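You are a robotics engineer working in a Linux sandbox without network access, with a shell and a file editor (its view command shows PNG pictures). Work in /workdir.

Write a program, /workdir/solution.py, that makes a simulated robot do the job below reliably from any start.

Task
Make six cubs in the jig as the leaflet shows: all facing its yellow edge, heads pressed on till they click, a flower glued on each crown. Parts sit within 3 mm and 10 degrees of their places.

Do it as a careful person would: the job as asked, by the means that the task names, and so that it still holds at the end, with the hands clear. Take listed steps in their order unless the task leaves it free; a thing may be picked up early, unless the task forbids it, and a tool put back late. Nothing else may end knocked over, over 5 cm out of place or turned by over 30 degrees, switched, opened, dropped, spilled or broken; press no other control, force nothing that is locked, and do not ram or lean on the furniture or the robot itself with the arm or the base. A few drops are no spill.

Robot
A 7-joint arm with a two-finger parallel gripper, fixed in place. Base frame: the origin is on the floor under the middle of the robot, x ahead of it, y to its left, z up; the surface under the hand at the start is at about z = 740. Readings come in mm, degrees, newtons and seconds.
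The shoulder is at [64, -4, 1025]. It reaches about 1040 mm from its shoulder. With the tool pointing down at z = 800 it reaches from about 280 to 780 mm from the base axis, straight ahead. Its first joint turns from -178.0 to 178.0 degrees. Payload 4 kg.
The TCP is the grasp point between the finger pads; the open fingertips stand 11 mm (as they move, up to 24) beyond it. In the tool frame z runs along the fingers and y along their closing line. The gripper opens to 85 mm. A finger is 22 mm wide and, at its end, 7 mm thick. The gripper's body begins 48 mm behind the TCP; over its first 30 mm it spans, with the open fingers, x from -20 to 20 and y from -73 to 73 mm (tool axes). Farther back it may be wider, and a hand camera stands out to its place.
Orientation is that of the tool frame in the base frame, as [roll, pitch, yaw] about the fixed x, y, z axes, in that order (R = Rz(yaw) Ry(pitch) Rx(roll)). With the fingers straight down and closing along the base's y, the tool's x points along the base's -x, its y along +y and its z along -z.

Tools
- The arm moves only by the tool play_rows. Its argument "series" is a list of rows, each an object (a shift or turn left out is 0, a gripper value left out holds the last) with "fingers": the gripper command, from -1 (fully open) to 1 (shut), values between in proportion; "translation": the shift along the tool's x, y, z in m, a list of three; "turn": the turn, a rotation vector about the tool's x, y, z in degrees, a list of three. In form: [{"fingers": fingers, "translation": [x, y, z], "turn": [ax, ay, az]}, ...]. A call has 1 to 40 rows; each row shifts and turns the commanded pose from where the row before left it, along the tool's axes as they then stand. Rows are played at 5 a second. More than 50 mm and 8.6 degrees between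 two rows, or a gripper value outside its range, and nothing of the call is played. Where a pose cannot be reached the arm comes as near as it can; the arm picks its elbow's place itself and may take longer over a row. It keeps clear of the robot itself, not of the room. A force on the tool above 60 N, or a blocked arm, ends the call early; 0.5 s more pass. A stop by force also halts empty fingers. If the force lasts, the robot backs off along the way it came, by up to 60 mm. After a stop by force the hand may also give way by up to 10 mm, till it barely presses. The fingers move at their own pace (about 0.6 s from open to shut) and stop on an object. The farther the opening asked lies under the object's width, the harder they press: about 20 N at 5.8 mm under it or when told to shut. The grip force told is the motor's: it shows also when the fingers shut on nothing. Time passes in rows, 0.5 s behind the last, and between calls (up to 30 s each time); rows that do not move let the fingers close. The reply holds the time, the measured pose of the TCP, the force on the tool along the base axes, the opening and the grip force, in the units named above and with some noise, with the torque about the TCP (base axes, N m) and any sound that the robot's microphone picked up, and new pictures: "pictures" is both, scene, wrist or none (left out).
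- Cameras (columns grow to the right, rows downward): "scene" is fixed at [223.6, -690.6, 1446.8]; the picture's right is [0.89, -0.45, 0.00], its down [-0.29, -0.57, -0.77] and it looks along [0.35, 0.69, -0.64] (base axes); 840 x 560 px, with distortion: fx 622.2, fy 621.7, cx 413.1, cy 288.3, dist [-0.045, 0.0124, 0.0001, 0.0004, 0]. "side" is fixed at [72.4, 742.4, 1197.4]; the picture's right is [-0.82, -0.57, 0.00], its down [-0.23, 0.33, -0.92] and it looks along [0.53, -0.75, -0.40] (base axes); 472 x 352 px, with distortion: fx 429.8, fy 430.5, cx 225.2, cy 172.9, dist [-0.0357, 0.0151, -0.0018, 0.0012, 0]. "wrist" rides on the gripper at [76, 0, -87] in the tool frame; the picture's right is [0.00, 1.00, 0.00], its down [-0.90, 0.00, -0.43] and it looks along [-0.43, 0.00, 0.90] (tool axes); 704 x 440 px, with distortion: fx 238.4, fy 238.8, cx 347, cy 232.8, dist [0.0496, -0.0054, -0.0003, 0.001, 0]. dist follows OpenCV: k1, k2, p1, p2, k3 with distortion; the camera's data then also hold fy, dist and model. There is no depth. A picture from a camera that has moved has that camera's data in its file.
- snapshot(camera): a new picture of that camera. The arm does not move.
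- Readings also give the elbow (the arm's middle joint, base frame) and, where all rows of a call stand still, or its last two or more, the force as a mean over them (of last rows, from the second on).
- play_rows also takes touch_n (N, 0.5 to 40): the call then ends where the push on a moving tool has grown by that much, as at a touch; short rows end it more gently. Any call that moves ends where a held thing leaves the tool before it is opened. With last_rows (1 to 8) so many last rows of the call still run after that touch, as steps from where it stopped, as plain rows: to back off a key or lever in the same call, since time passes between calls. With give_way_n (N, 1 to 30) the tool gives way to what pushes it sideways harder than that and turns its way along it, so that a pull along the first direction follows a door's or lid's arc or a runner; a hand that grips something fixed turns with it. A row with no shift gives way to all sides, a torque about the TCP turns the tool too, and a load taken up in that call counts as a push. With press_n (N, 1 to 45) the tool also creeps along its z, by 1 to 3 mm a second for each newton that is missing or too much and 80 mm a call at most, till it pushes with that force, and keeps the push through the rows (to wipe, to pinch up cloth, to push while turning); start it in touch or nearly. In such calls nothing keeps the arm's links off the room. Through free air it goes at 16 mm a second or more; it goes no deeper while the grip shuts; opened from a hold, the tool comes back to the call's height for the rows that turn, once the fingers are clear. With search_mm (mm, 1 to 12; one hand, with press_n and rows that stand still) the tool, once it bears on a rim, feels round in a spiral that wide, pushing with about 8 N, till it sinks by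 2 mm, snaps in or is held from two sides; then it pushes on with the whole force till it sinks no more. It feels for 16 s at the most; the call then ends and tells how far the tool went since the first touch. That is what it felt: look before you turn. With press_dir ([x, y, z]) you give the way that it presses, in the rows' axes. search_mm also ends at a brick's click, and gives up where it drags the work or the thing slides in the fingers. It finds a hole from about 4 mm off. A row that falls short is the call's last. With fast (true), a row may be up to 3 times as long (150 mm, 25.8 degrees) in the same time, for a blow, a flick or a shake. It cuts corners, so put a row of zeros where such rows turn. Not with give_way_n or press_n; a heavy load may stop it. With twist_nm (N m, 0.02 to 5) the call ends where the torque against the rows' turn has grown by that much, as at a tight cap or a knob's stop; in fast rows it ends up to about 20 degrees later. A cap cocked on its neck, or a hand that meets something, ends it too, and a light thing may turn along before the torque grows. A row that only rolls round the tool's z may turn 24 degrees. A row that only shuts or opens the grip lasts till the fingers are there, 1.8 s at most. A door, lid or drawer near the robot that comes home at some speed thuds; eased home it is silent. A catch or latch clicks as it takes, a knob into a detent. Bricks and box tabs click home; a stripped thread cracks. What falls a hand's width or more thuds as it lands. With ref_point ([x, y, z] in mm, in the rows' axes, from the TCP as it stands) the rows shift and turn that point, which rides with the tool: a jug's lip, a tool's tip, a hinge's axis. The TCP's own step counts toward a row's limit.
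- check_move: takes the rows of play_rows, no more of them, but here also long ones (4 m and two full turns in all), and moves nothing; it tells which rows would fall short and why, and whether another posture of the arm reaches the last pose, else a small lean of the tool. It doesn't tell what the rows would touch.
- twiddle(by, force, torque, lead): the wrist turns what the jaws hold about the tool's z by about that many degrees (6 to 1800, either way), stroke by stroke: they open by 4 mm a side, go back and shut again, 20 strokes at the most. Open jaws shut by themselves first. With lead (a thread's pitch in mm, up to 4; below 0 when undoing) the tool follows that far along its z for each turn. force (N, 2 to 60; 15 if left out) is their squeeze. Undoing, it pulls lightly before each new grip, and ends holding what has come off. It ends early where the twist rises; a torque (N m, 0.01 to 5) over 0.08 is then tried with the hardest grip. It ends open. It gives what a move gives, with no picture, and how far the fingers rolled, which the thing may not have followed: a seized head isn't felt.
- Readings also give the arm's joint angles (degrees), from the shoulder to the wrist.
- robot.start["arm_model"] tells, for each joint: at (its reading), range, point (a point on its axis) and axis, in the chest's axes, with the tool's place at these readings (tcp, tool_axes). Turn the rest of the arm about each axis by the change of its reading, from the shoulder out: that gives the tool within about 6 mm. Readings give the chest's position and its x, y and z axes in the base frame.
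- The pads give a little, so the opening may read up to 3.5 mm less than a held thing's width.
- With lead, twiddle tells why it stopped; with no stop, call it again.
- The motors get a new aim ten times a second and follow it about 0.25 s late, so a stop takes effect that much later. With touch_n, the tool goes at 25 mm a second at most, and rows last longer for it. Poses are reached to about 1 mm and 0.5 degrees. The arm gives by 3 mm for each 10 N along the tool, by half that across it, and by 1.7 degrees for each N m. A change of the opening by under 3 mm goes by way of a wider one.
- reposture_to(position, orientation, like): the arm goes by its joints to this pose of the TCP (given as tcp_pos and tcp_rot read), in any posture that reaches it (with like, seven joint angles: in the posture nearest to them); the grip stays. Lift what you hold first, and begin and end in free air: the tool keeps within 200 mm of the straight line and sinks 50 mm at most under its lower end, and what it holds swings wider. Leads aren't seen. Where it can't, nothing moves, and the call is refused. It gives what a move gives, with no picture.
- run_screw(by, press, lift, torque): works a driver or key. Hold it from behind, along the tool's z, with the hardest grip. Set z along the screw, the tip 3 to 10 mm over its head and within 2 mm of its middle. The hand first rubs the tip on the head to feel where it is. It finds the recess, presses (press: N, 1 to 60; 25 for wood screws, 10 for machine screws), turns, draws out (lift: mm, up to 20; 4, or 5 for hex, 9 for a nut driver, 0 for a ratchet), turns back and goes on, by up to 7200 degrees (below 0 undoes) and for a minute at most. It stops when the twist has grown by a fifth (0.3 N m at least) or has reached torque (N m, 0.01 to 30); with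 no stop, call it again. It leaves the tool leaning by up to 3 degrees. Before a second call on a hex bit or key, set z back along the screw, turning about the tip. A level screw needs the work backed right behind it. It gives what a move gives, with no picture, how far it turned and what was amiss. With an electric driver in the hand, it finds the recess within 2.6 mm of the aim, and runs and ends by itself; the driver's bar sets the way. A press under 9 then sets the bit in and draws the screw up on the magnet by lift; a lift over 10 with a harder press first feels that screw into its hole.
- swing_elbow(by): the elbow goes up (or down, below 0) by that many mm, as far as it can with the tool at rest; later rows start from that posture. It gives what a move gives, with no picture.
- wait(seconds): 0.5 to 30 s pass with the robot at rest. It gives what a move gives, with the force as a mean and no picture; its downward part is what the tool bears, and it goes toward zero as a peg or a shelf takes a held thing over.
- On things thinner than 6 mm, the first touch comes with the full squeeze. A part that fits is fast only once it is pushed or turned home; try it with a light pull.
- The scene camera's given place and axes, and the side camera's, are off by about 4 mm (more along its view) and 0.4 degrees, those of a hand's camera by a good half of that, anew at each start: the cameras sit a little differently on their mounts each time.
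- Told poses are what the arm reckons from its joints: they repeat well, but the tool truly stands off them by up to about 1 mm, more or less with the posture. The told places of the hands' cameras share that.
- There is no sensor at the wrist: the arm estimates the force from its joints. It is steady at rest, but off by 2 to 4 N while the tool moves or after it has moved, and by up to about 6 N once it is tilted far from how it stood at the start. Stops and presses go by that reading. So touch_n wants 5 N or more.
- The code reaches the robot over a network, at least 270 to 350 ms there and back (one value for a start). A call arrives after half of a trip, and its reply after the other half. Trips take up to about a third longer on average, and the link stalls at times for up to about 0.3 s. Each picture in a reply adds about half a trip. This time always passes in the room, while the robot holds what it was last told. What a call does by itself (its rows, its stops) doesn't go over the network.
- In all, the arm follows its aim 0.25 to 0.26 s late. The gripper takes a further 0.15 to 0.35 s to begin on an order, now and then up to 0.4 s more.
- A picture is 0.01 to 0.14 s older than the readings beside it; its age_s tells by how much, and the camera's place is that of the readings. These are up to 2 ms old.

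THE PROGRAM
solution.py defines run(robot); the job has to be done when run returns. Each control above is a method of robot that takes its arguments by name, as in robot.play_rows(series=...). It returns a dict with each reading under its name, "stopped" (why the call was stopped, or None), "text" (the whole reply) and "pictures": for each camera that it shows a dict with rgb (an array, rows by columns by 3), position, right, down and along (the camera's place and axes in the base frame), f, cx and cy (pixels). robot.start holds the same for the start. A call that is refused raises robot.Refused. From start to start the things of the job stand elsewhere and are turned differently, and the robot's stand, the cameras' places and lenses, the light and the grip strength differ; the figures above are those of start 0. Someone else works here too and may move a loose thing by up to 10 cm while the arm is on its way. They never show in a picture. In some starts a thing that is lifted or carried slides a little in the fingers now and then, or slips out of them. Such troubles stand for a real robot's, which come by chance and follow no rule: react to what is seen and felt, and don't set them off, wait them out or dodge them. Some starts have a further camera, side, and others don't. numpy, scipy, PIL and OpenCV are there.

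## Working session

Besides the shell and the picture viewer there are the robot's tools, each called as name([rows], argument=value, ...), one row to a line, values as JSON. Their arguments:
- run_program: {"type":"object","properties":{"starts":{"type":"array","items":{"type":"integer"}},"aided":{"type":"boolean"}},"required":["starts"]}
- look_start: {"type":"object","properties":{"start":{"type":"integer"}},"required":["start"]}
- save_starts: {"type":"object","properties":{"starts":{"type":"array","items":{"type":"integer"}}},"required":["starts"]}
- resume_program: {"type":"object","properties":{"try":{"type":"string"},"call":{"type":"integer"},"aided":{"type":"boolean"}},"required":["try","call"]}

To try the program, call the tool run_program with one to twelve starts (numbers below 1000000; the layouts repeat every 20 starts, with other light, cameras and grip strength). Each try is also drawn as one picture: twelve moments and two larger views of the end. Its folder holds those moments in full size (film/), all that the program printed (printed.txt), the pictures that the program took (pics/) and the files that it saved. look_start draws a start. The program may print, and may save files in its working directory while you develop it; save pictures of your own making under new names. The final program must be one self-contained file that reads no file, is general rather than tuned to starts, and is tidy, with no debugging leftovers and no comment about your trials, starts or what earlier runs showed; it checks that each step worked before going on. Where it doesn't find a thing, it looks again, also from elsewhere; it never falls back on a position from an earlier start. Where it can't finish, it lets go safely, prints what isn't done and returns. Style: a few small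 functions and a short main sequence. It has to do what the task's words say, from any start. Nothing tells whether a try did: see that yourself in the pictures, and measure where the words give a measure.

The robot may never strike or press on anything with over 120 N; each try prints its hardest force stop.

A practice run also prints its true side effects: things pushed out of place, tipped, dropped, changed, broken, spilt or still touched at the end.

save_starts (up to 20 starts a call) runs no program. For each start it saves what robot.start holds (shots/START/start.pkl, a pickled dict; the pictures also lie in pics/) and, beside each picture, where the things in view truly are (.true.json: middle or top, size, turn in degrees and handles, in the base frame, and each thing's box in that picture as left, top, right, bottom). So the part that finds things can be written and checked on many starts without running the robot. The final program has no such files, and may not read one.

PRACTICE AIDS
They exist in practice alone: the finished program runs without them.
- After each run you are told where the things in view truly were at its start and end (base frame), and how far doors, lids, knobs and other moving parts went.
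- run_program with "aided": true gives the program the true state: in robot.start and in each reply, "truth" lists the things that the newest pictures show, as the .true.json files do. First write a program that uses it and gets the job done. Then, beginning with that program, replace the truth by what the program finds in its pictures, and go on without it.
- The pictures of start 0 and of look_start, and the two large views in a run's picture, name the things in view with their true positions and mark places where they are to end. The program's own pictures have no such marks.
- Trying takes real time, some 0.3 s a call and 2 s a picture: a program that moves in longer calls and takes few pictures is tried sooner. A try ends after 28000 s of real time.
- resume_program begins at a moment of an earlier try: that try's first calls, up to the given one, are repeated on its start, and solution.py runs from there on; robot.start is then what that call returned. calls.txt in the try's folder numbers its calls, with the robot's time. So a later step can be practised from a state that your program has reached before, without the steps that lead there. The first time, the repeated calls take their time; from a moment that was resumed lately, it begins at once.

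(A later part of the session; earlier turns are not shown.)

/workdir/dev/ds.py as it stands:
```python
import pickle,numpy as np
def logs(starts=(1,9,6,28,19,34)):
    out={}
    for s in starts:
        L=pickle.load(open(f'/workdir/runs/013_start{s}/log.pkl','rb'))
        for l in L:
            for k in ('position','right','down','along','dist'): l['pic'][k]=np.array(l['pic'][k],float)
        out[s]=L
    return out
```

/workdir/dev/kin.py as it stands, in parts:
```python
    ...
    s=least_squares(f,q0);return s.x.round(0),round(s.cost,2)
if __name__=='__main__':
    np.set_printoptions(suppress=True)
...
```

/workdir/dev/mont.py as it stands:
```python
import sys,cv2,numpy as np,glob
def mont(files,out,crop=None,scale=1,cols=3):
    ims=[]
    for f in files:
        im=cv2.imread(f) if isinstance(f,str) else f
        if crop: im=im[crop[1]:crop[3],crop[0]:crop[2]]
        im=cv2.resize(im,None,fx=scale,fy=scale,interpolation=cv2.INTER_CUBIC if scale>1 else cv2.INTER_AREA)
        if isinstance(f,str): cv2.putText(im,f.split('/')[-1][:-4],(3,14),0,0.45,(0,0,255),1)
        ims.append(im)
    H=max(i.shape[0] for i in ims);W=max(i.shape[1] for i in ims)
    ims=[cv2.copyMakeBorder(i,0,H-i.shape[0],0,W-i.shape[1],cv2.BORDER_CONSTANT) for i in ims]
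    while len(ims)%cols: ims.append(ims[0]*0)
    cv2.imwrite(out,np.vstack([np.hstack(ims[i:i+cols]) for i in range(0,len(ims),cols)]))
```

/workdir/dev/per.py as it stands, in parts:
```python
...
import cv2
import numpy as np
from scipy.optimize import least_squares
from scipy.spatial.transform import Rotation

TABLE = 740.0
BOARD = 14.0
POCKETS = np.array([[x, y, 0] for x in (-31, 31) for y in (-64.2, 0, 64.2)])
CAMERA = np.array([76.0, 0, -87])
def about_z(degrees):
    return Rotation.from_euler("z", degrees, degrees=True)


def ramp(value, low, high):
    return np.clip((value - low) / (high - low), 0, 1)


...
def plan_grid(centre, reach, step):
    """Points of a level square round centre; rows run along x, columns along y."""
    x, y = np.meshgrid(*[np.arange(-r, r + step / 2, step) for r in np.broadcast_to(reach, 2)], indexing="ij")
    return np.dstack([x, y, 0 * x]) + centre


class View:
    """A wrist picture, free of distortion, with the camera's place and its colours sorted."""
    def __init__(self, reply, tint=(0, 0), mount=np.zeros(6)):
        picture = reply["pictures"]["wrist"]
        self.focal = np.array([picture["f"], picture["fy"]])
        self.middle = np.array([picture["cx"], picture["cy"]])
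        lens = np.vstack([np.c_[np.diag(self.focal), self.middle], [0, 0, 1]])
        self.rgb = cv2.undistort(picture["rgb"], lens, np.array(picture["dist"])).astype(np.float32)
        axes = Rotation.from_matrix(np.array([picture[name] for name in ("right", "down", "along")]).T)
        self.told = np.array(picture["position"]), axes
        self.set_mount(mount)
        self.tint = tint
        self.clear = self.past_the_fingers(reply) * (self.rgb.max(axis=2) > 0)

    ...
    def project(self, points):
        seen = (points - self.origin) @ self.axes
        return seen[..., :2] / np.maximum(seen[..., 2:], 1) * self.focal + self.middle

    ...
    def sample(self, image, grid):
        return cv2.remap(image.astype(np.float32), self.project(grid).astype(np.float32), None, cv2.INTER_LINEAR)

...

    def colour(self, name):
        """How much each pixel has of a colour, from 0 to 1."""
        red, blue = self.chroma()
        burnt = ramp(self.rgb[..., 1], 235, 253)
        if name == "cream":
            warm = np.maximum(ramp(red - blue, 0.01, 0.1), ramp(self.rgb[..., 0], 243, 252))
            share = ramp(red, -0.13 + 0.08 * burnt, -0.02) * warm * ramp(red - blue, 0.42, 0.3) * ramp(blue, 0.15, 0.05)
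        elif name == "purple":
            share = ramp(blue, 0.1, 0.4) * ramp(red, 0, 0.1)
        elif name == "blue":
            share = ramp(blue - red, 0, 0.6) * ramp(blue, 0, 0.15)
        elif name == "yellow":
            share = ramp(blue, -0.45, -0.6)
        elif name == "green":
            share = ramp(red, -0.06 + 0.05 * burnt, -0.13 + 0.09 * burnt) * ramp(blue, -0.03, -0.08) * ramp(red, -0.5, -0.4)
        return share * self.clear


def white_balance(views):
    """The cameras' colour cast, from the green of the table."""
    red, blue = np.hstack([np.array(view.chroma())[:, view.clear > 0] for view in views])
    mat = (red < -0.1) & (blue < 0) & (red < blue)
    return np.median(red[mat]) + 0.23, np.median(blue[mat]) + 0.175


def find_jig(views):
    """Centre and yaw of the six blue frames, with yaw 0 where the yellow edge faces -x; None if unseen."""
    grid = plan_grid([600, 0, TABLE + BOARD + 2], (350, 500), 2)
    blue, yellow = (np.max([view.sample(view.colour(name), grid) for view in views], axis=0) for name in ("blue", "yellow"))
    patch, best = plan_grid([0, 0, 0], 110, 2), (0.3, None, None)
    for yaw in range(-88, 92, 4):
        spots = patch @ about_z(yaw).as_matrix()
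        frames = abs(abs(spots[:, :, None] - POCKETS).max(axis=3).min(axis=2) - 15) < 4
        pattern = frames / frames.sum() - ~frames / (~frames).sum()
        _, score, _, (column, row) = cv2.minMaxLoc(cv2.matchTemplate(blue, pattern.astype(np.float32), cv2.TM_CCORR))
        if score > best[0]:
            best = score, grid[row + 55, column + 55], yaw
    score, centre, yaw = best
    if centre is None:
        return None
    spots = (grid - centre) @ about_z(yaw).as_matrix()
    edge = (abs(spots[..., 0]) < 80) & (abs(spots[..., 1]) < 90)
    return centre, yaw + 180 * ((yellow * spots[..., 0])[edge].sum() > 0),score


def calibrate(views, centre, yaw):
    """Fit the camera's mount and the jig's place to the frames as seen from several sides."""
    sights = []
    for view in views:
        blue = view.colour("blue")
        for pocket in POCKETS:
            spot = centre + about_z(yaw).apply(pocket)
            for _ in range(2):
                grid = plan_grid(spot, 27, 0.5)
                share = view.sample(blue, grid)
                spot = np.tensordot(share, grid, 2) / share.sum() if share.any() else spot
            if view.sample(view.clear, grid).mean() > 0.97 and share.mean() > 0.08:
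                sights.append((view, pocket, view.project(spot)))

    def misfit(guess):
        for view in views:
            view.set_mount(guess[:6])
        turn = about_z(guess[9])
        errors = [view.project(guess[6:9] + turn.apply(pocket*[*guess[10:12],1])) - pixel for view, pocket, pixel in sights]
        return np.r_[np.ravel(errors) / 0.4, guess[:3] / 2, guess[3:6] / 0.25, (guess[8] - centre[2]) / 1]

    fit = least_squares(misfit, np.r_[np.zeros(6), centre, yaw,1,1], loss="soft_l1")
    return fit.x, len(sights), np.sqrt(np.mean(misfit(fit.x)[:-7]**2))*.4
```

View /workdir/dev/m1.png

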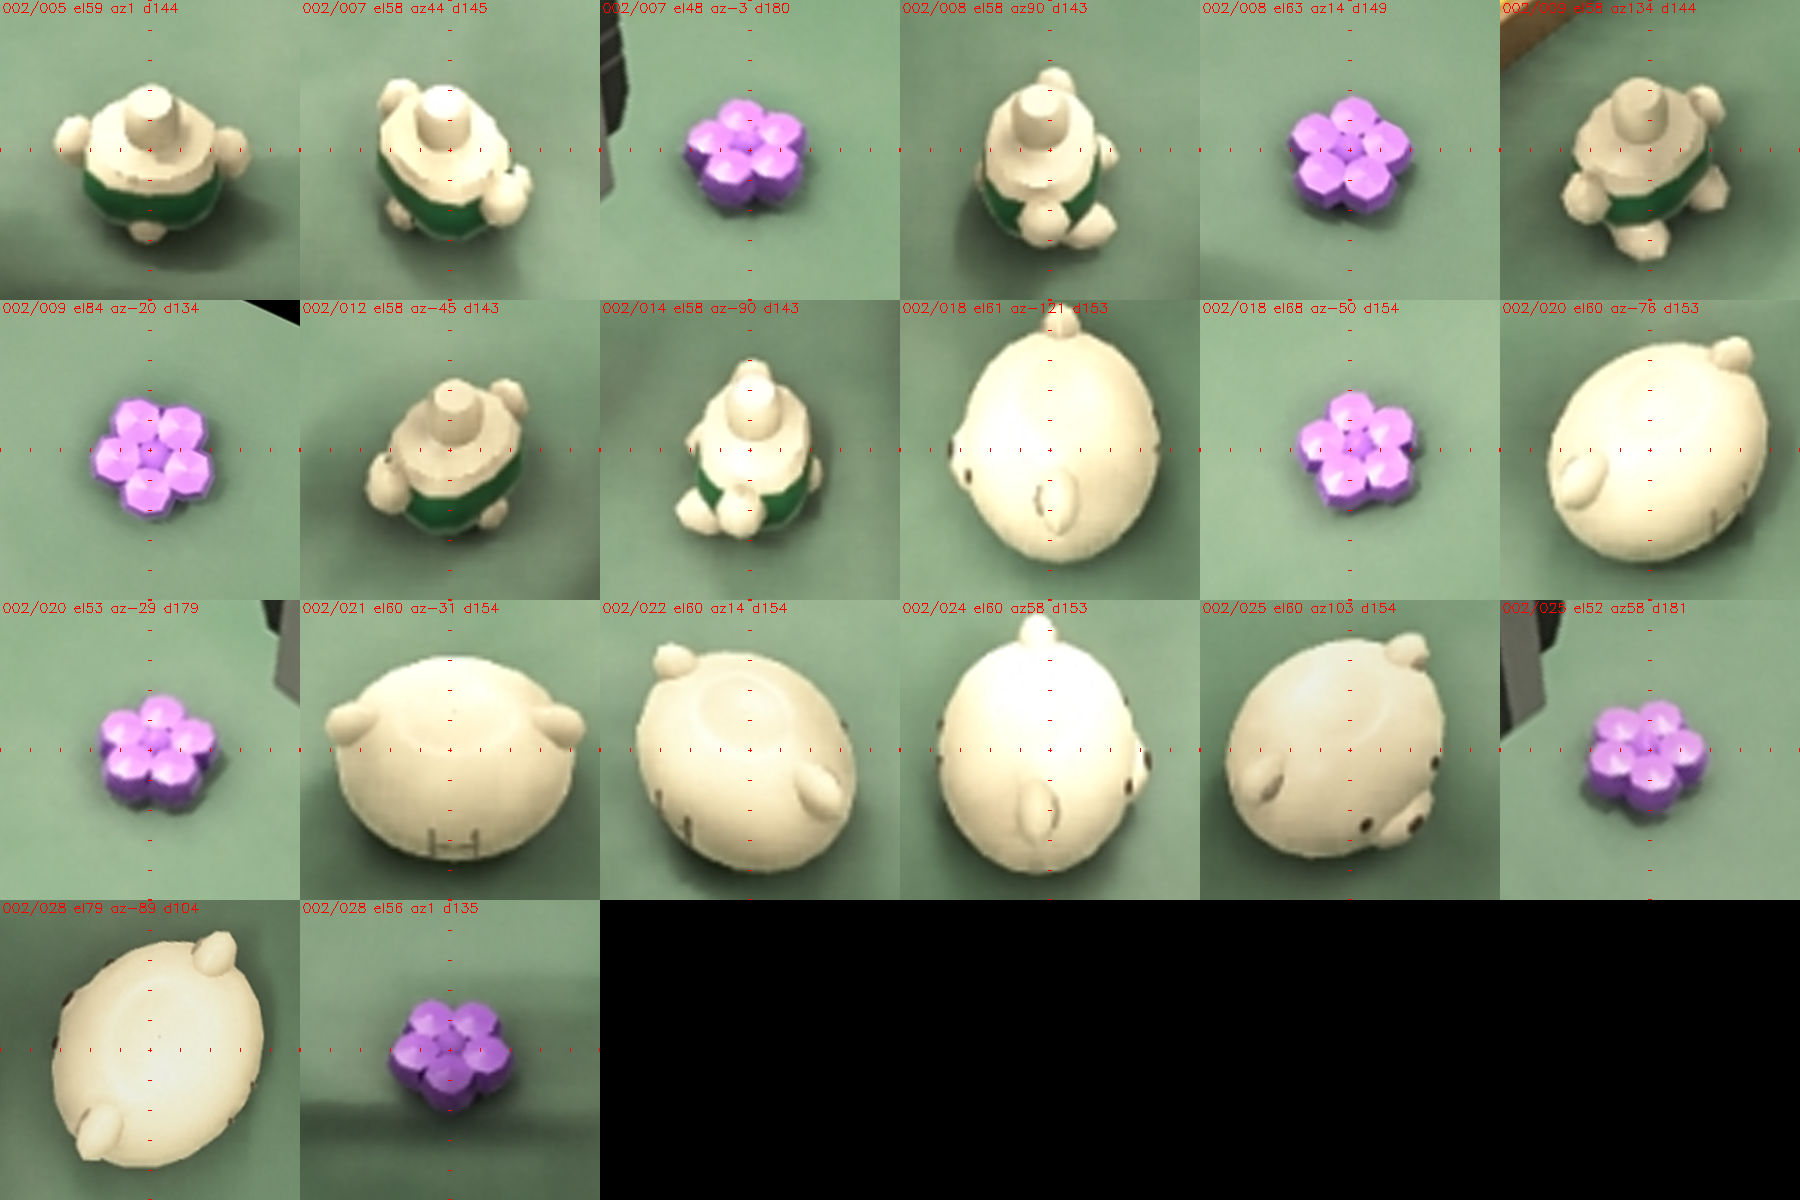

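```bash
cd /workdir/dev; python - <<'E'
s=open('per.py').read()
s=s.replace("pocket*[*guess[10:12],1]","pocket").replace("centre, yaw,1,1]","centre, yaw]").replace("(guess[8] - centre[2]) / 1]","(guess[8] - centre[2]) / 0.05]")
s=s.replace("for x in (-31, 31) for y in (-64.2, 0, 64.2)","for x in (-31.1, 31.1) for y in (-64, 0, 64)").replace("TABLE + BOARD + 2]","TABLE + BOARD + 3.5]")
s+='''

def lump(centre, radii, roundness=1.0):
    """Points on an ellipsoid; with less roundness it tends to an upright cylinder."""
    around, up = (a.ravel() for a in np.meshgrid(np.radians(np.arange(0, 360, 15)), np.radians(np.arange(-84, 85, 14))))
    ring, height = np.cos(up) ** roundness, np.sign(up) * abs(np.sin(up)) ** roundness
    return np.c_[ring * np.cos(around), ring * np.sin(around), height] * radii + centre


def outline(shape, pose, view):
    """The visible edge of a shape: its points in the shape's own frame, and their outward normals in the picture."""
    place, turn = pose
    flat = [view.project(turn.apply(points) + place).astype(np.float32) for points, _ in shape]
    hulls = [cv2.convexHull(pixels, returnPoints=False).ravel() for pixels in flat]
    depth = [np.linalg.norm(turn.apply(points.mean(axis=0)) + place - view.origin) for points, _ in shape]
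    edge = []
    for i, (points, colour) in enumerate(shape):
        ring = np.r_[hulls[i], hulls[i][0]]
        length = np.r_[0, np.cumsum(np.linalg.norm(np.diff(flat[i][ring], axis=0), axis=1))]
        marks = np.linspace(0, length[-1], max(8, int(length[-1] / 1.5)), endpoint=False)
        rim = np.column_stack([np.interp(marks, length, column) for column in np.c_[points, flat[i]][ring].T])
        normals = (np.roll(rim[:, 3:], -1, axis=0) - np.roll(rim[:, 3:], 1, axis=0)) @ [[0, -1], [1, 0]]
        normals /= np.linalg.norm(normals, axis=1, keepdims=True)
        seen = np.ones(len(rim), bool)
        for j, (_, other) in enumerate(shape):
            if j != i and (other == colour or depth[j] < depth[i]):
                seen &= [cv2.pointPolygonTest(flat[j][hulls[j]], spot, False) < 0 for spot in rim[:, 3:] + normals]
        edge.append(np.c_[rim[:, :3], normals, np.full(len(rim), i)][seen])
    return np.vstack(edge)


def pick(image, pixels):
    return cv2.remap(image, pixels.astype(np.float32), None, cv2.INTER_LINEAR)


def contrast(view, pixels, normals, gap=1.2):
    """How plainly the colour changes across each edge point."""
    step = pick(view.rgb, pixels - gap * normals) - pick(view.rgb, pixels + gap * normals)
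    size = np.linalg.norm(step @ np.array([[1, 0, 0], [-1, -0.7, 0.35], [0, 0.7, 0]], np.float32), axis=-1)
    return np.log1p((size / 8) ** 2) * pick(view.clear, pixels + 2 * normals)
'''
open('per.py','w').write(s)
E
cat > shp.py <<'E'
from per import *
from ds import logs
from mont import mont
import pickle,sys
np.set_printoptions(suppress=True,precision=2,linewidth=200)
def prep():
    D=logs(); S=[]
    for s,L in D.items():
        for l in L: l['pictures']={'wrist':l['pic']}
        V=[View(l) for l in L[:11]]
        tint=white_balance([V[1],V[2]])
        for v in V: v.tint=tint
        c,yaw,sc=find_jig([V[1],V[2]])
        x,n,r=calibrate([V[i] for i in (1,2,5,6,8,9,10)],c,yaw); print(s,x,n,r)
        for l in L[11:]:
            v=View(l,tint,x[:6]); t=l['t']
            if l['tag']=='high': S.append(dict(s=s,t=t,kind=t['name'].split()[-1],views=[],cal=(tint,x)))
            now=[q for q in l['truth'] if q['name']==t['name'] and np.linalg.norm(np.subtract(q['centre'],t['centre']))<2]
            if v.sample(v.colour('cream')+v.colour('purple'),plan_grid(np.array(t['centre']),3,1)).mean()>.4: S[-1]['views'].append(l)
    pickle.dump(S,open('S.pkl','wb'))
def load():
    S=pickle.load(open('S.pkl','rb'))
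    for q in S:
        q['views']=[View(l,q['cal'][0],q['cal'][1][:6]) for l in q['views']]
        t=q['t']; q['true']=np.array([*t['centre'][:2],t['foot_top_z'][0],t['yaw']+(90 if q['kind']=='flower' else -90)])
    return [q for q in S if q['views']]
def draw(shape,pose,v,r=26,size=200):
    e=outline(shape,pose,v); c=pose[0]+pose[1].apply(np.vstack([p for p,_ in shape]).mean(0))
    u=v.project(c); h=r*v.focal[0]/np.linalg.norm(c-v.origin); k=size/2/h
    M=np.array([[k,0,size/2-k*u[0]],[0,k,size/2-k*u[1]]])
    im=cv2.warpAffine((v.rgb[:,:,::-1]*(.6+.4*v.clear[...,None])).astype(np.uint8),M,(size,size),flags=cv2.INTER_CUBIC)
    for p in v.project(pose[1].apply(e[:,:3])+pose[0]): cv2.circle(im,tuple(np.round((M@[*p,1])*8).astype(int)),6,(0,0,255),-1,cv2.LINE_AA,3)
    return im
def build(kind,p):
    if kind=='head': return [(lump([0,0,p[0]],p[1:4],p[4]),'cream'),*[(lump([p[5],s*p[6],p[7]],p[8:11]),'cream') for s in (1,-1)],(lump([p[11],0,p[12]],p[13:16]),'cream')]
    if kind=='flower': return [(lump(about_z(a).apply([p[0],0,p[1]]),[p[2],p[2],p[3]],.3),'purple') for a in range(0,360,72)]
    return [(lump([0,0,p[0]],p[1:4],.7),'dark'),(lump([0,0,p[4]],p[5:8],.6),'cream'),(lump([0,0,p[8]],[p[9],p[9],4.5],.3),'cream'),
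      *[(lump([p[10],s*p[11],p[12]],p[13:16]),'cream') for s in (1,-1)],*[(lump([p[16],s*p[17],p[18]],p[19:22]),'cream') for s in (1,-1)],(lump([p[22],0,p[23]],p[24]),'cream')]
P0=dict(head=[14,16.3,19.3,14.5,.95,0,17,23,2.7,4,4.5,14.5,10,3.8,6,4.5],flower=[6.3,4,4,3.7],
 body=[8,9.7,11.7,8,17.5,9,11,3.8,25.5,4.4,1.5,13,13,3.8,3.8,5.5,9,6,3.5,4.5,3.7,3.5,-9.5,4.5,3])
if __name__=='__main__':
    if len(sys.argv)>1: prep()
    S=load(); ims=[]; out={}
    for kind in P0:
        Q=[q for q in S if q['kind']==kind]; p=np.array(P0[kind],float); X=np.array([q['true'] for q in Q]); n=len(p)
        for it in range(7):
            rowsA=[];rowsb=[]; sh=build(kind,p); dsh=[build(kind,p+.01*np.eye(n)[k]) for k in range(n)]
            for iq,q in enumerate(Q):
                pose=(X[iq,:3],about_z(X[iq,3]))
                for v in q['views']:
                    e=outline(sh,pose,v); W=pose[1].apply(e[:,:3])+pose[0]; px=v.project(W); N=e[:,3:5]
                    R=3.5 if it<3 else 2; ss=np.arange(-R,R+.01,.1)
                    C=contrast(v,px[None]+ss[:,None,None]*N,N,.8); k=C.argmax(0); w=np.clip(C.max(0)-.7,0,1.5)*(k>0)*(k<len(ss)-1); d=ss[k]
                    w=w/np.sqrt(1+(d/(1.5 if it<3 else .6))**2)
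                    idx=[(int(r[5]),np.linalg.norm(sh[int(r[5])][0]-r[:3],axis=1).argmin()) for r in e]
                    A=np.zeros((len(e),n+4*len(Q)))
                    f=lambda dW:((v.project(W+dW)-px)*N).sum(1)/.01
                    for k in range(n): A[:,k]=f(pose[1].apply([dsh[k][a][0][b]-sh[a][0][b] for a,b in idx]))
                    for k in range(3): A[:,n+4*iq+k]=f(np.eye(3)[k]*.01)
                    A[:,n+4*iq+3]=f(about_z(X[iq,3]+.01).apply(e[:,:3])+pose[0]-W)
                    rowsA.append(A*w[:,None]); rowsb.append(d*w)
            pw=np.r_[np.full(n,3.),np.tile([.5,.5,3,1],len(Q))]
            if kind=='head': pw[4]=60
            A=np.vstack(rowsA+[np.diag(pw)]); b=np.concatenate(rowsb+[pw*np.r_[P0[kind]-p,(np.array([q['true'] for q in Q])-X).ravel()]])
            dx=np.linalg.lstsq(A,b,rcond=None)[0]; p+=dx[:n]; X+=dx[n:].reshape(-1,4)
        print(kind,p.round(1).tolist(),np.sqrt(np.mean(b**2))); out[kind]=p
        E=np.array([[*about_z(-x[3]).apply((x-q['true'])[:3]),x[3]-q['true'][3]] for x,q in zip(X,Q)]); print(' own frame mean',E.mean(0),'sd',E.std(0))
        E=np.array([x-q['true'] for x,q in zip(X,Q)])
        for s in (1,9,6,28,19,34): print('  ',s,E[[q['s']==s for q in Q]].mean(0))
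        two=[(x,q) for x,q in zip(X,Q) if len(q['views'])==2]
        for x,q in two[::max(1,len(two)//5)][:5]:
            for v in q['views']: ims.append(draw(build(kind,p),(x[:3],about_z(x[3])),v))
    mont(ims,'m1.png',cols=10); pickle.dump(out,open('P.pkl','wb'))
E
time python shp.py 1
```

```text
1 [   2.69   -1.25    6.5    -0.09    0.04    0.13  573.64 -109.74  757.51    0.22] 33 0.47362473278207884
9 [   1.8    -1.38    7.22   -0.2     0.31    0.23  574.01 -109.39  757.51    0.01] 35 0.4138307880950762
6 [  1.11  -4.21  -1.05  -0.41  -0.09  -0.08 573.9   40.72 757.5    0.13] 33 0.3411499708183843
28 [ -1.26  -2.09   0.96   0.08  -0.39   0.32 571.45  -9.78 757.5    0.06] 32 0.5407287166753514
19 [  3.14  -1.79  -2.39   0.06   0.14   0.03 575.6  140.69 757.5    0.27] 35 0.40791174990550677
34 [  -1.48    1.17    2.6    -0.41    0.21    0.01  575.21 -111.17  757.51    0.1 ] 38 0.4095941634546023
head [12.0, 16.3, 19.9, 15.7, 0.9, -0.0, 16.4, 22.3, 2.9, 3.7, 4.1, 14.6, 9.2, 3.6, 6.9, 4.4] 0.37475094561351074
 own frame mean [-1.15 -0.12 -0.14  0.03] sd [1.18 0.96 0.23 0.32]
   1 [-0.7   0.35 -0.06 -0.13]
   9 [-0.18  1.35 -0.2  -0.33]
   6 [0.11 0.57 0.06 0.29]
   28 [-1.75  1.47 -0.43 -0.07]
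   19 [ 1.15  0.44 -0.22  0.42]
   34 [ 1.19 -1.46 -0.01  0.02]
flower [6.1, 3.5, 3.9, 1.7] 0.45877878336969846
 own frame mean [-0.37  0.42 -0.03 -0.06] sd [0.93 1.24 0.19 0.17]
   1 [-1.13  0.04  0.02 -0.01]
   9 [-0.48  0.57 -0.01 -0.14]
   6 [-0.28  1.31  0.09 -0.15]
   28 [-2.74  0.55 -0.32 -0.1 ]
   19 [ 1.2   0.89  0.15 -0.  ]
   34 [ 0.64 -1.26 -0.09  0.04]
body [12.1, 9.2, 12.0, 9.2, 15.4, 9.3, 11.6, 3.1, 25.3, 4.1, 1.3, 12.6, 12.7, 3.9, 3.7, 5.4, 8.2, 7.1, 2.3, 4.7, 4.1, 3.3, -9.2, 4.7, 2.8] 0.4453036927666953
 own frame mean [-1.05  0.31  0.02 -0.  ] sd [1.14 1.11 0.19 0.26]
   1 [-1.35  0.57  0.01 -0.19]
   9 [ 0.27  0.79  0.08 -0.02]
   6 [-0.16  0.4   0.18  0.1 ]
   28 [-3.22 -0.81 -0.19 -0.03]
   19 [ 1.39  0.84 -0.08 -0.12]
   34 [ 1.2  -0.54  0.14  0.24]
real	0m28.889s
user	0m29.331s
sys	0m2.679s
```

View /workdir/dev/m1.png

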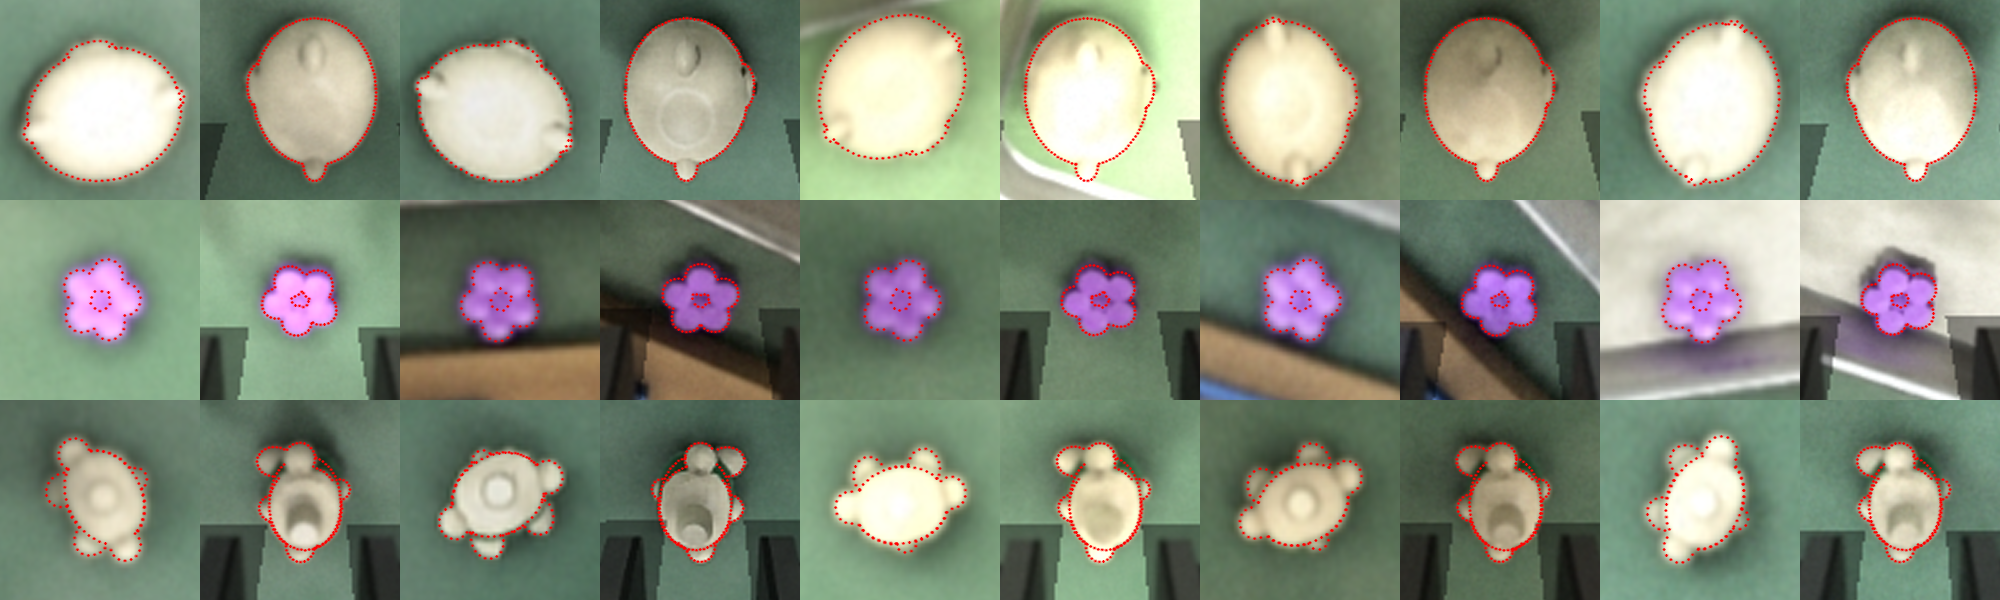

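```bash
cd /workdir/dev; sed -i 's/TABLE + BOARD + 3.5\]/TABLE + BOARD + 5.5]/' per.py; python - <<'E'
s=open('shp.py').read()
s=s.replace("for a in range(0,360,72)]","for a in range(0,360,72)]+[(lump([0,0,3],[5,5,2]),'purple')]")
open('shp.py','w').write(s)
E
python shp.py 1
```

```text
1 [   2.76   -0.24    4.79   -0.04    0.03    0.13  573.65 -109.73  759.5     0.21] 32 0.43900531088263284
9 [   1.78   -0.45    5.66   -0.16    0.33    0.23  574.02 -109.4   759.5     0.01] 35 0.3973833975749712
6 [  1.09  -3.24  -2.69  -0.36  -0.08  -0.09 573.9   40.73 759.5    0.16] 33 0.34154565874131204
28 [ -1.27  -1.17  -0.74   0.11  -0.4    0.34 571.46  -9.77 759.5    0.02] 31 0.4749179946254989
19 [  3.17  -0.88  -4.02   0.1    0.12   0.04 575.6  140.69 759.5    0.26] 35 0.3846463772302253
34 [  -1.45    2.17    0.94   -0.36    0.2    -0.    575.21 -111.15  759.5     0.11] 37 0.36448315912257684
head [13.3, 16.4, 19.9, 15.8, 0.9, 0.0, 16.6, 23.1, 3.0, 3.6, 4.6, 14.7, 9.8, 3.6, 6.9, 4.6] 0.3629117075815047
 own frame mean [-1.11 -0.15 -0.03  0.  ] sd [1.19 1.06 0.25 0.35]
   1 [-1.    0.68  0.04 -0.2 ]
   9 [-0.37  1.48 -0.1  -0.35]
   6 [-0.01  0.7   0.28  0.31]
   28 [-2.02  1.64 -0.29 -0.13]
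   19 [ 0.91  0.56 -0.15  0.37]
   34 [ 0.81 -1.29  0.03  0.02]
flower [5.7, 4.0, 4.3, 2.6] 0.4169144851238006
 own frame mean [-0.35  0.45 -0.    0.05] sd [0.99 1.27 0.21 0.13]
   1 [-1.44  0.06  0.01  0.05]
   9 [-0.77  0.54 -0.02  0.04]
   6 [-0.59  1.11  0.15 -0.06]
   28 [-2.96  0.5  -0.28  0.05]
   19 [0.92 0.72 0.21 0.07]
   34 [ 0.39 -1.41 -0.08  0.14]
body [9.0, 9.3, 12.3, 8.3, 16.7, 9.4, 11.6, 3.2, 25.5, 4.8, 1.3, 12.6, 14.0, 3.9, 3.7, 5.6, 8.3, 7.1, 3.4, 4.7, 4.1, 3.4, -9.2, 4.8, 2.8] 0.4073569279882901
 own frame mean [-1.09  0.36  0.06  0.01] sd [1.17 1.12 0.2  0.25]
   1 [-1.65  0.48  0.03 -0.14]
   9 [ 0.12  0.78  0.13 -0.03]
   6 [-0.45  0.3   0.19  0.11]
   28 [-3.43 -0.85 -0.13  0.01]
   19 [ 1.19  0.82 -0.07 -0.13]
   34 [ 0.97 -0.56  0.2   0.24]
```

```bash
cd /workdir/dev; python - <<'E'
s=open('per.py').read()
s=s[:s.index('def outline')]
s=s.replace("import numpy as np\n","import numpy as np\nfrom collections import namedtuple\nfrom functools import cache\nfrom scipy import ndimage\n")
s=s.replace("    def colour(self, name):","    @cache\n    def colour(self, name):")
s=s.replace("ramp(red - blue, 0.01, 0.1)","ramp(red - blue, 0.04, 0.11)")
s+='''
def pair(centre, radii):
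    return [(lump(np.multiply(centre, [1, side, 1]), radii), "cream") for side in (1, -1)]


Kind = namedtuple("Kind", "name colour shape rise core span symmetry")
BODY = Kind("body", "cream", [
    (lump([0, 0, -6], [9.3, 12.3, 8.3], 0.7), "dark"), (lump([0, 0, 1.7], [9.4, 11.6, 3.2], 0.6), "cream"),
    (lump([0, 0, 10.5], [4.5, 4.5, 4.5], 0.3), "cream"), (lump([-9.2, 0, -10.2], 2.8), "cream"),
    *pair([1.3, 12.6, -1], [3.9, 3.7, 5.6]), *pair([8.3, 7.1, -11.6], [4.7, 4.1, 3.4])], 15, 8, 17, 360)
HEAD = Kind("head", "cream", [
    (lump([0, 0, -0.7], [16.4, 19.9, 15.8], 0.9), "cream"), (lump([14.7, 0, -4.2], [3.6, 6.9, 4.6]), "cream"),
    *pair([0, 16.6, 9.1], [3, 3.6, 4.6])], 14, 14, 22, 360)
FLOWER = Kind("flower", "purple", [(lump([0, 0, -1], [5, 5, 2]), "purple")] + [
    (lump(about_z(yaw).apply([-5.7, 0, 0]), [4.3, 4.3, 2.6], 0.3), "purple") for yaw in range(0, 360, 72)], 4, 7, 11, 72)


class Pose(namedtuple("Pose", "place turn")):
    def apply(self, points):
        return self.turn.apply(points) + self.place

    def __mul__(self, other):
        return Pose(self.apply(other.place), self.turn * other.turn)

    def inverse(self):
        return Pose(-self.turn.inv().apply(self.place), self.turn.inv())

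    def nudged(self, by):
        return Pose(self.place + by[:3], Rotation.from_rotvec(by[3:], degrees=True) * self.turn)

    @property
    def yaw(self):
        x, y, _ = self.turn.apply([1, 0, 0])
        return np.degrees(np.arctan2(y, x))


def outline(shape, pose, view):
    """The visible edge of a shape: its points in the shape's own frame, and their outward normals in the picture."""
    flat = [view.project(pose.apply(points)).astype(np.float32) for points, _ in shape]
    hulls = [cv2.convexHull(pixels, returnPoints=False).ravel() for pixels in flat]
    depth = [np.linalg.norm(pose.apply(points.mean(axis=0)) - view.origin) for points, _ in shape]
    edge = []
    for i, (points, colour) in enumerate(shape):
        ring = np.r_[hulls[i], hulls[i][0]]
        length = np.r_[0, np.cumsum(np.linalg.norm(np.diff(flat[i][ring], axis=0), axis=1))]
        marks = np.linspace(0, length[-1], max(8, int(length[-1] / 1.5)), endpoint=False)
        rim = np.column_stack([np.interp(marks, length, column) for column in np.c_[points, flat[i]][ring].T])
        normals = (np.roll(rim[:, 3:], -1, axis=0) - np.roll(rim[:, 3:], 1, axis=0)) @ [[0, -1], [1, 0]]
        normals /= np.linalg.norm(normals, axis=1, keepdims=True) + 1e-9
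        seen = np.ones(len(rim), bool)
        for j, (_, other) in enumerate(shape):
            if j != i and (other == colour or depth[j] < depth[i]):
                hull = flat[j][hulls[j]]
                seen &= [cv2.pointPolygonTest(hull, spot, False) < 0 for spot in rim[:, 3:] + normals]
        edge.append(np.c_[rim[:, :3], normals][seen])
    return np.hsplit(np.vstack(edge), [3])


def pick(image, pixels):
    return cv2.remap(image, pixels.astype(np.float32), None, cv2.INTER_LINEAR)


def edge_profile(view, pixels, normals, steps):
    """How plainly the colour changes across each edge point, at these steps along its normal."""
    spots = pixels + np.multiply.outer(steps, normals)
    change = (pick(view.rgb, spots - 0.8 * normals) - pick(view.rgb, spots + 0.8 * normals)) @ [[1, 0, 0], [-1, -0.7, 0.3], [0, 0.7, 0]]
    return np.log1p((change ** 2).sum(axis=-1) / 40) * pick(view.clear, spots + 2 * normals)


def fit(shape, views, start, doubt, reaches=(5, 3.5, 2.5, 2, 1.5)):
    """Move a shape till its outline lies on the pictures' edges. doubt: how far off it may be (mm, degrees).

    Gives the pose and the share of the outline that found an edge."""
    shift = np.zeros(6)
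    for reach in reaches:
        pose, steps, rows = start.nudged(shift), np.linspace(-reach, reach, 41), []
        for view in views:
            points, normals = outline(shape, pose, view)
            pixels = view.project(pose.apply(points))
            profile = edge_profile(view, pixels, normals, steps)
            slopes = [((view.project(start.nudged(shift + 0.01 * axis).apply(points)) - pixels) * normals).sum(axis=1) * 100
                      for axis in np.eye(6)]
            rows.append(np.column_stack([*slopes, steps[profile.argmax(axis=0)], ramp(profile.max(axis=0), 0.5, 1.8),
                                         pick(view.clear, (pixels + 2 * normals)[None])[0]]))
        slopes, (gaps, plain, clear) = np.vstack(rows)[:, :6], np.vstack(rows)[:, 6:].T
        step, prior = np.zeros(6), np.square(doubt) ** -1.0
        for width in (reach, reach / 2, reach / 3):
            weights = plain / (1 + ((gaps - slopes @ step) / width) ** 2) ** 2
            step = np.linalg.solve(slopes.T * weights @ slopes + np.diag(prior), slopes.T @ (weights * gaps) - prior * shift)
        shift += step
    return start.nudged(shift), weights.sum() / max(clear.sum(), len(clear) / 3)


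def disc_mean(image, inner, outer):
    radius = np.hypot(*np.mgrid[-int(outer):int(outer) + 1, -int(outer):int(outer) + 1])
    ring = ((inner <= radius) & (radius <= outer)).astype(np.float32)
    return cv2.filter2D(image, -1, ring / ring.sum())


def blobs(kind, views, centre, reach):
    """Where the views agree on a patch of a part's colour and size, the plainest first."""
    grid = plan_grid([*centre[:2], TABLE + 2 + kind.rise], reach, 2)
    total = weight = 0
    for view in views:
        share, clear = view.sample(view.colour(kind.colour), grid), view.sample(view.clear, grid)
        slant = np.linalg.norm(grid - view.origin, axis=2) / (view.origin[2] - grid[..., 2])
        trust = ramp(disc_mean(clear, 0, kind.span / 2), 0.8, 1) / slant ** 3
        total += trust * (disc_mean(share, 0, kind.core / 2) - disc_mean(share, kind.span / 2, kind.span / 2 + 3))
        weight += trust
    score = total / (weight + 0.01)
    peaks = (score == ndimage.maximum_filter(score, kind.span | 1)) & (score > 0.3)
    return grid[peaks][np.argsort(-score[peaks])], np.sort(score[peaks])[::-1]
'''
open('per.py','w').write(s)
E
cat > v.py <<'E'
from per import *
from ds import logs
import pickle,time
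np.set_printoptions(suppress=True,precision=2,linewidth=200)
D=logs(); cal={q['s']:q['cal'] for q in pickle.load(open('S.pkl','rb'))}
for s,L in D.items():
    for l in L: l['pictures']={'wrist':l['pic']}
    V=[View(l,cal[s][0],cal[s][1][:6]) for l in L[:8]]
    T={(t['name'].split()[-1],*t['centre']) for l in L[:8] for t in l['truth']}
    for K in (BODY,HEAD,FLOWER):
        t=time.time(); P,sc=blobs(K,V,[600,0],(380,680)); o=[]
        for p,c in zip(P,sc):
            n=min(T,key=lambda t:np.hypot(t[1]-p[0],t[2]-p[1])); d=np.hypot(n[1]-p[0],n[2]-p[1])
            o.append(f"{n[0][0]}{d:.0f}:{c:.2f}" if d<15 else f"({p[0]:.0f},{p[1]:.0f}):{c:.2f}")
        print(s,K.name,sum(t[0]==K.name for t in T),' '.join(o))
E
time python v.py
```

```text
1 body 6 b2:0.96 b2:0.96 b2:0.95 b0:0.94 b0:0.94 b3:0.89 h14:0.70 h14:0.67 (416,662):0.66 h9:0.65 (412,-146):0.64 h5:0.64 (918,-78):0.57 h9:0.56 (538,-420):0.56 (916,500):0.55 (614,492):0.50 (510,-214):0.50 (766,-386):0.49 (632,494):0.49 (868,-260):0.49 (914,-114):0.46 (682,-210):0.46 (810,498):0.44 (702,492):0.44 (898,-216):0.44 (868,-220):0.44 (766,494):0.44 (532,492):0.43 (918,-190):0.42 (898,-258):0.42 (448,498):0.42 (490,496):0.41 (664,494):0.41 (918,94):0.40 (886,-140):0.40 (732,-372):0.40 (328,654):0.40 (762,-344):0.38 (840,500):0.38 (832,-12):0.37 (882,500):0.37 (912,-314):0.36 (868,-296):0.35 (408,498):0.33 (888,-100):0.33 (684,-10):0.33 (508,-8):0.33 (374,498):0.32 (328,608):0.30 (680,-158):0.30
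1 head 5 h2:0.97 h1:0.95 (408,-156):0.94 h3:0.92 h5:0.80 h4:0.79 b1:0.79 b0:0.78 b0:0.78 b5:0.75 b2:0.75 b1:0.73 (628,494):0.52 (588,494):0.50 (766,494):0.46 (708,494):0.46 (438,494):0.43 (492,494):0.42 (664,494):0.42 (534,494):0.41 (768,-350):0.41 (906,-308):0.41 (914,-72):0.40 (688,-210):0.39 (906,-224):0.39 (320,680):0.37 (416,658):0.36 (396,494):0.35 (768,-384):0.35 (906,-266):0.35 (910,500):0.34 (916,90):0.33 (900,-106):0.33 (916,-184):0.33 (816,496):0.31 (834,-308):0.31
1 flower 6 f0:0.98 f2:0.97 f2:0.96 f1:0.95 f2:0.95 f3:0.65 (870,-258):0.45 (870,-220):0.36 (930,-108):0.33 (914,-312):0.30
9 body 6 b1:0.96 b1:0.95 b2:0.95 b1:0.93 b2:0.91 b1:0.90 h13:0.68 (634,-448):0.67 (418,664):0.67 h12:0.65 h12:0.64 h10:0.64 h10:0.63 h12:0.63 (802,-492):0.60 (782,-482):0.58 (914,-116):0.53 (628,492):0.52 (914,-80):0.52 (682,-208):0.50 (770,494):0.50 (220,252):0.49 (584,494):0.49 (870,-260):0.48 (330,642):0.48 (764,-390):0.48 (910,502):0.47 (658,492):0.45 (916,92):0.44 (710,492):0.43 (812,498):0.43 (742,494):0.42 (730,-378):0.42 (220,444):0.42 (870,-222):0.41 (886,-138):0.41 (758,-350):0.41 (900,-216):0.40 (494,494):0.40 (428,496):0.39 (916,-188):0.39 (916,-284):0.39 (832,-10):0.39 (510,-214):0.38 (850,500):0.37 (870,-298):0.37 (900,-258):0.37 (912,-314):0.36 (546,494):0.36 (524,494):0.36 (834,-312):0.35 (374,494):0.34 (682,-160):0.34 (734,-22):0.34 (304,680):0.34 (830,-258):0.34 (690,-16):0.33 (680,-118):0.33 (830,-218):0.33 (910,-158):0.33 (332,536):0.32 (332,596):0.32 (730,-202):0.31 (332,680):0.30
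9 head 4 h3:0.93 h2:0.88 (638,-460):0.86 h3:0.86 h4:0.84 (792,-482):0.76 b1:0.74 b2:0.70 b3:0.70 b1:0.69 b1:0.68 b2:0.66 (624,494):0.53 (584,494):0.51 (326,650):0.48 (766,494):0.48 (658,494):0.47 (908,-310):0.45 (704,494):0.44 (432,494):0.44 (912,-72):0.44 (686,-206):0.40 (492,494):0.40 (418,680):0.40 (764,-358):0.39 (906,-108):0.38 (834,-308):0.38 (912,88):0.37 (908,-226):0.37 (378,494):0.36 (830,-266):0.36 (768,-392):0.36 (908,-164):0.35 (690,-22):0.34 (814,496):0.34 (832,-14):0.31
9 flower 6 f0:0.97 f1:0.97 f1:0.97 f1:0.96 f0:0.95 f1:0.94 (872,-260):0.54 (872,-220):0.43 (926,-146):0.41 (916,-270):0.38 (916,-314):0.34 (916,-228):0.31 (872,-298):0.31
6 body 6 b1:0.96 b2:0.94 b3:0.94 b1:0.94 b3:0.93 b2:0.93 (636,-376):0.70 h11:0.65 h11:0.65 h11:0.64 h11:0.63 (406,-184):0.62 (392,-204):0.62 (760,630):0.59 h14:0.59 (694,630):0.58 (636,630):0.58 (726,630):0.55 (548,628):0.55 (878,630):0.54 (582,630):0.53 (786,-220):0.52 (642,-592):0.51 (500,630):0.49 (408,630):0.48 (434,630):0.46 (880,6):0.45 (918,-188):0.43 (920,232):0.43 (510,-62):0.42 (864,-110):0.42 (368,632):0.40 (772,-268):0.40 (924,200):0.40 (922,164):0.40 (922,112):0.39 (508,144):0.39 (918,634):0.38 (896,-158):0.37 (864,-72):0.36 (826,116):0.36 (688,-68):0.35 (894,-64):0.35 (688,144):0.35 (220,524):0.35 (866,-186):0.35 (894,-116):0.35 (532,-134):0.35 (220,580):0.35 (886,38):0.34 (866,-148):0.34 (248,618):0.33 (584,-612):0.31 (838,640):0.31 (692,8):0.30
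6 head 4 h4:0.97 (646,-368):0.96 h1:0.93 (400,-196):0.91 h2:0.89 b3:0.82 b2:0.80 h1:0.79 b1:0.78 b1:0.76 b4:0.76 b3:0.73 (694,636):0.47 (920,218):0.45 (652,636):0.43 (400,636):0.41 (692,-62):0.40 (758,636):0.39 (918,-190):0.39 (692,140):0.39 (882,636):0.38 (920,94):0.37 (498,634):0.37 (922,166):0.37 (570,636):0.37 (772,-264):0.36 (920,124):0.36 (330,636):0.35 (772,-220):0.32 (904,-152):0.31 (728,132):0.30
6 flower 6 f1:0.97 f1:0.96 f1:0.96 f2:0.95 f2:0.95 f1:0.93 (868,-114):0.40 (868,-152):0.30
28 body 6 b2:0.96 b3:0.94 b3:0.94 b2:0.91 b3:0.82 b3:0.81 (220,484):0.71 (740,-234):0.64 (404,236):0.63 (478,-434):0.62 (406,196):0.62 h11:0.61 (472,-408):0.61 (816,-322):0.60 (598,-250):0.60 h14:0.59 h14:0.58 (382,-316):0.58 h11:0.57 (596,580):0.57 h13:0.56 (636,580):0.56 (892,580):0.56 (794,-230):0.55 (340,566):0.54 (926,-220):0.54 (400,332):0.53 (220,520):0.53 (924,206):0.52 (684,98):0.52 (772,-230):0.51 (330,630):0.51 (424,580):0.51 (400,292):0.50 (482,580):0.49 (826,-152):0.49 (826,-126):0.49 (770,580):0.48 (692,582):0.48 (732,582):0.48 (876,-26):0.48 (684,-116):0.48 (532,580):0.48 (824,-202):0.48 (822,110):0.47 (926,-154):0.47 (382,582):0.47 (866,-216):0.46 (532,-358):0.46 (530,-186):0.45 (680,-178):0.45 (926,-66):0.43 (686,-308):0.42 (852,580):0.42 (530,-278):0.41 (924,36):0.41 (924,128):0.41 (892,-222):0.40 (530,-238):0.39 (896,-98):0.39 (924,-4):0.39 (780,-280):0.39 (678,-18):0.39 (530,-322):0.39 (220,276):0.39 (866,-102):0.38 (924,72):0.38 (602,-372):0.38 (926,-98):0.38 (822,188):0.38 (678,-56):0.38 (558,220):0.38 (926,-124):0.37 (864,-146):0.36 (282,564):0.34 (822,24):0.34 (924,96):0.34 (926,-34):0.34 (490,178):0.34 (924,170):0.34 (220,-560):0.33 (924,-184):0.33 (822,-14):0.33 (524,358):0.33 (894,-188):0.33 (822,-46):0.32 (728,106):0.32 (506,-110):0.31 (864,-186):0.31 (686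,-220):0.31 (846,-10):0.31 (220,440):0.30 (882,-66):0.30
28 head 4 h4:0.90 b2:0.89 (474,-422):0.89 b3:0.87 b4:0.87 b4:0.85 h1:0.84 (590,-240):0.82 h4:0.82 b3:0.75 b3:0.74 h7:0.59 (826,-204):0.56 (826,-126):0.52 (332,570):0.52 (924,-214):0.51 (922,200):0.48 (688,94):0.48 (688,-112):0.46 (326,642):0.46 (602,580):0.44 (924,-160):0.44 (826,142):0.42 (922,36):0.42 (832,190):0.42 (630,580):0.42 (886,584):0.42 (408,196):0.41 (404,240):0.40 (924,-58):0.39 (832,-30):0.38 (484,580):0.38 (736,-238):0.38 (220,486):0.38 (922,170):0.38 (418,580):0.37 (402,328):0.36 (698,582):0.36 (776,-230):0.36 (740,580):0.36 (826,82):0.36 (780,-276):0.35 (922,128):0.34 (728,100):0.33 (922,-4):0.33 (922,94):0.33 (686,50):0.32 (848,586):0.32 (532,-284):0.30 (864,-218):0.30 (276,570):0.30
28 flower 6 f4:0.96 f3:0.96 f2:0.96 f4:0.95 f2:0.95 f3:0.95 (868,-144):0.46 (936,60):0.35 (866,-182):0.33 (868,-104):0.33 (908,-144):0.33
19 body 6 b1:0.96 b4:0.95 b3:0.94 b1:0.94 b3:0.93 b2:0.90 h5:0.67 h11:0.65 h9:0.65 h12:0.64 h9:0.62 (506,-202):0.62 (662,-140):0.61 h13:0.60 (504,-180):0.60 (220,-596):0.58 (648,-514):0.54 (648,-488):0.51 (512,38):0.47 (900,30):0.47 (928,346):0.46 (768,-134):0.46 (870,28):0.42 (888,108):0.42 (928,54):0.40 (900,-12):0.40 (220,530):0.39 (684,44):0.39 (736,-116):0.38 (220,678):0.38 (870,-12):0.38 (220,608):0.37 (510,244):0.37 (926,-622):0.37 (220,562):0.37 (768,-90):0.37 (922,164):0.37 (924,-592):0.37 (834,240):0.35 (890,148):0.35 (928,-34):0.33 (928,-58):0.31 (626,246):0.31 (832,-2):0.31 (626,36):0.30 (872,302):0.30 (220,-566):0.30
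19 head 4 h1:0.94 h1:0.94 h4:0.91 h2:0.89 (506,-192):0.86 (672,-148):0.84 b0:0.75 b2:0.73 b4:0.73 b3:0.72 b3:0.71 b3:0.71 (648,-502):0.46 (926,340):0.40 (690,42):0.38 (924,-598):0.36 (926,58):0.33 (832,14):0.33 (836,-56):0.33 (772,-130):0.32 (772,-100):0.32 (924,162):0.31
19 flower 6 f2:0.97 f4:0.97 f2:0.96 f1:0.96 f2:0.95 f3:0.93 (872,28):0.34 (872,-10):0.33 (938,172):0.32
34 body 6 b0:0.95 b1:0.93 b3:0.90 b3:0.90 b3:0.87 b3:0.79 (654,-400):0.75 h1:0.70 h12:0.66 h4:0.65 h10:0.65 (418,666):0.61 (390,-182):0.60 (918,-82):0.54 (912,500):0.54 (770,494):0.50 (784,-366):0.49 (914,-118):0.49 (918,-170):0.46 (870,-262):0.46 (694,-206):0.45 (916,-232):0.44 (630,496):0.44 (608,496):0.43 (900,-260):0.43 (918,-276):0.41 (870,-222):0.41 (780,-324):0.40 (806,498):0.39 (912,-316):0.39 (696,496):0.39 (834,500):0.39 (886,-140):0.38 (834,-12):0.38 (448,498):0.38 (668,496):0.37 (478,498):0.36 (890,-102):0.36 (918,94):0.36 (516,-216):0.35 (220,-636):0.34 (850,-322):0.34 (534,498):0.33 (220,256):0.33 (404,498):0.33 (870,-300):0.32 (510,-8):0.32 (700,-102):0.32 (868,12):0.31 (374,498):0.31 (740,-196):0.31
34 head 4 h1:0.97 (652,-402):0.96 h2:0.95 h3:0.90 h2:0.83 (382,-184):0.79 b3:0.70 b2:0.67 b1:0.64 b4:0.64 b3:0.60 (912,-174):0.53 (914,-226):0.48 b4:0.48 (914,-74):0.44 (908,-310):0.43 (766,494):0.42 (776,-328):0.42 (626,494):0.40 (916,-270):0.40 (698,-200):0.38 (700,492):0.36 (418,680):0.35 (452,494):0.35 (916,-122):0.34 (776,-368):0.31 (406,496):0.31 (738,-192):0.31 (516,494):0.30
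34 flower 6 f1:0.97 f1:0.96 f2:0.96 f2:0.95 f2:0.92 f1:0.91 (872,-262):0.46 (872,-222):0.39 (930,-112):0.37 (926,-148):0.34 (916,-272):0.32 (916,-316):0.31
real	0m12.199s
user	0m11.305s
sys	0m1.505s
```

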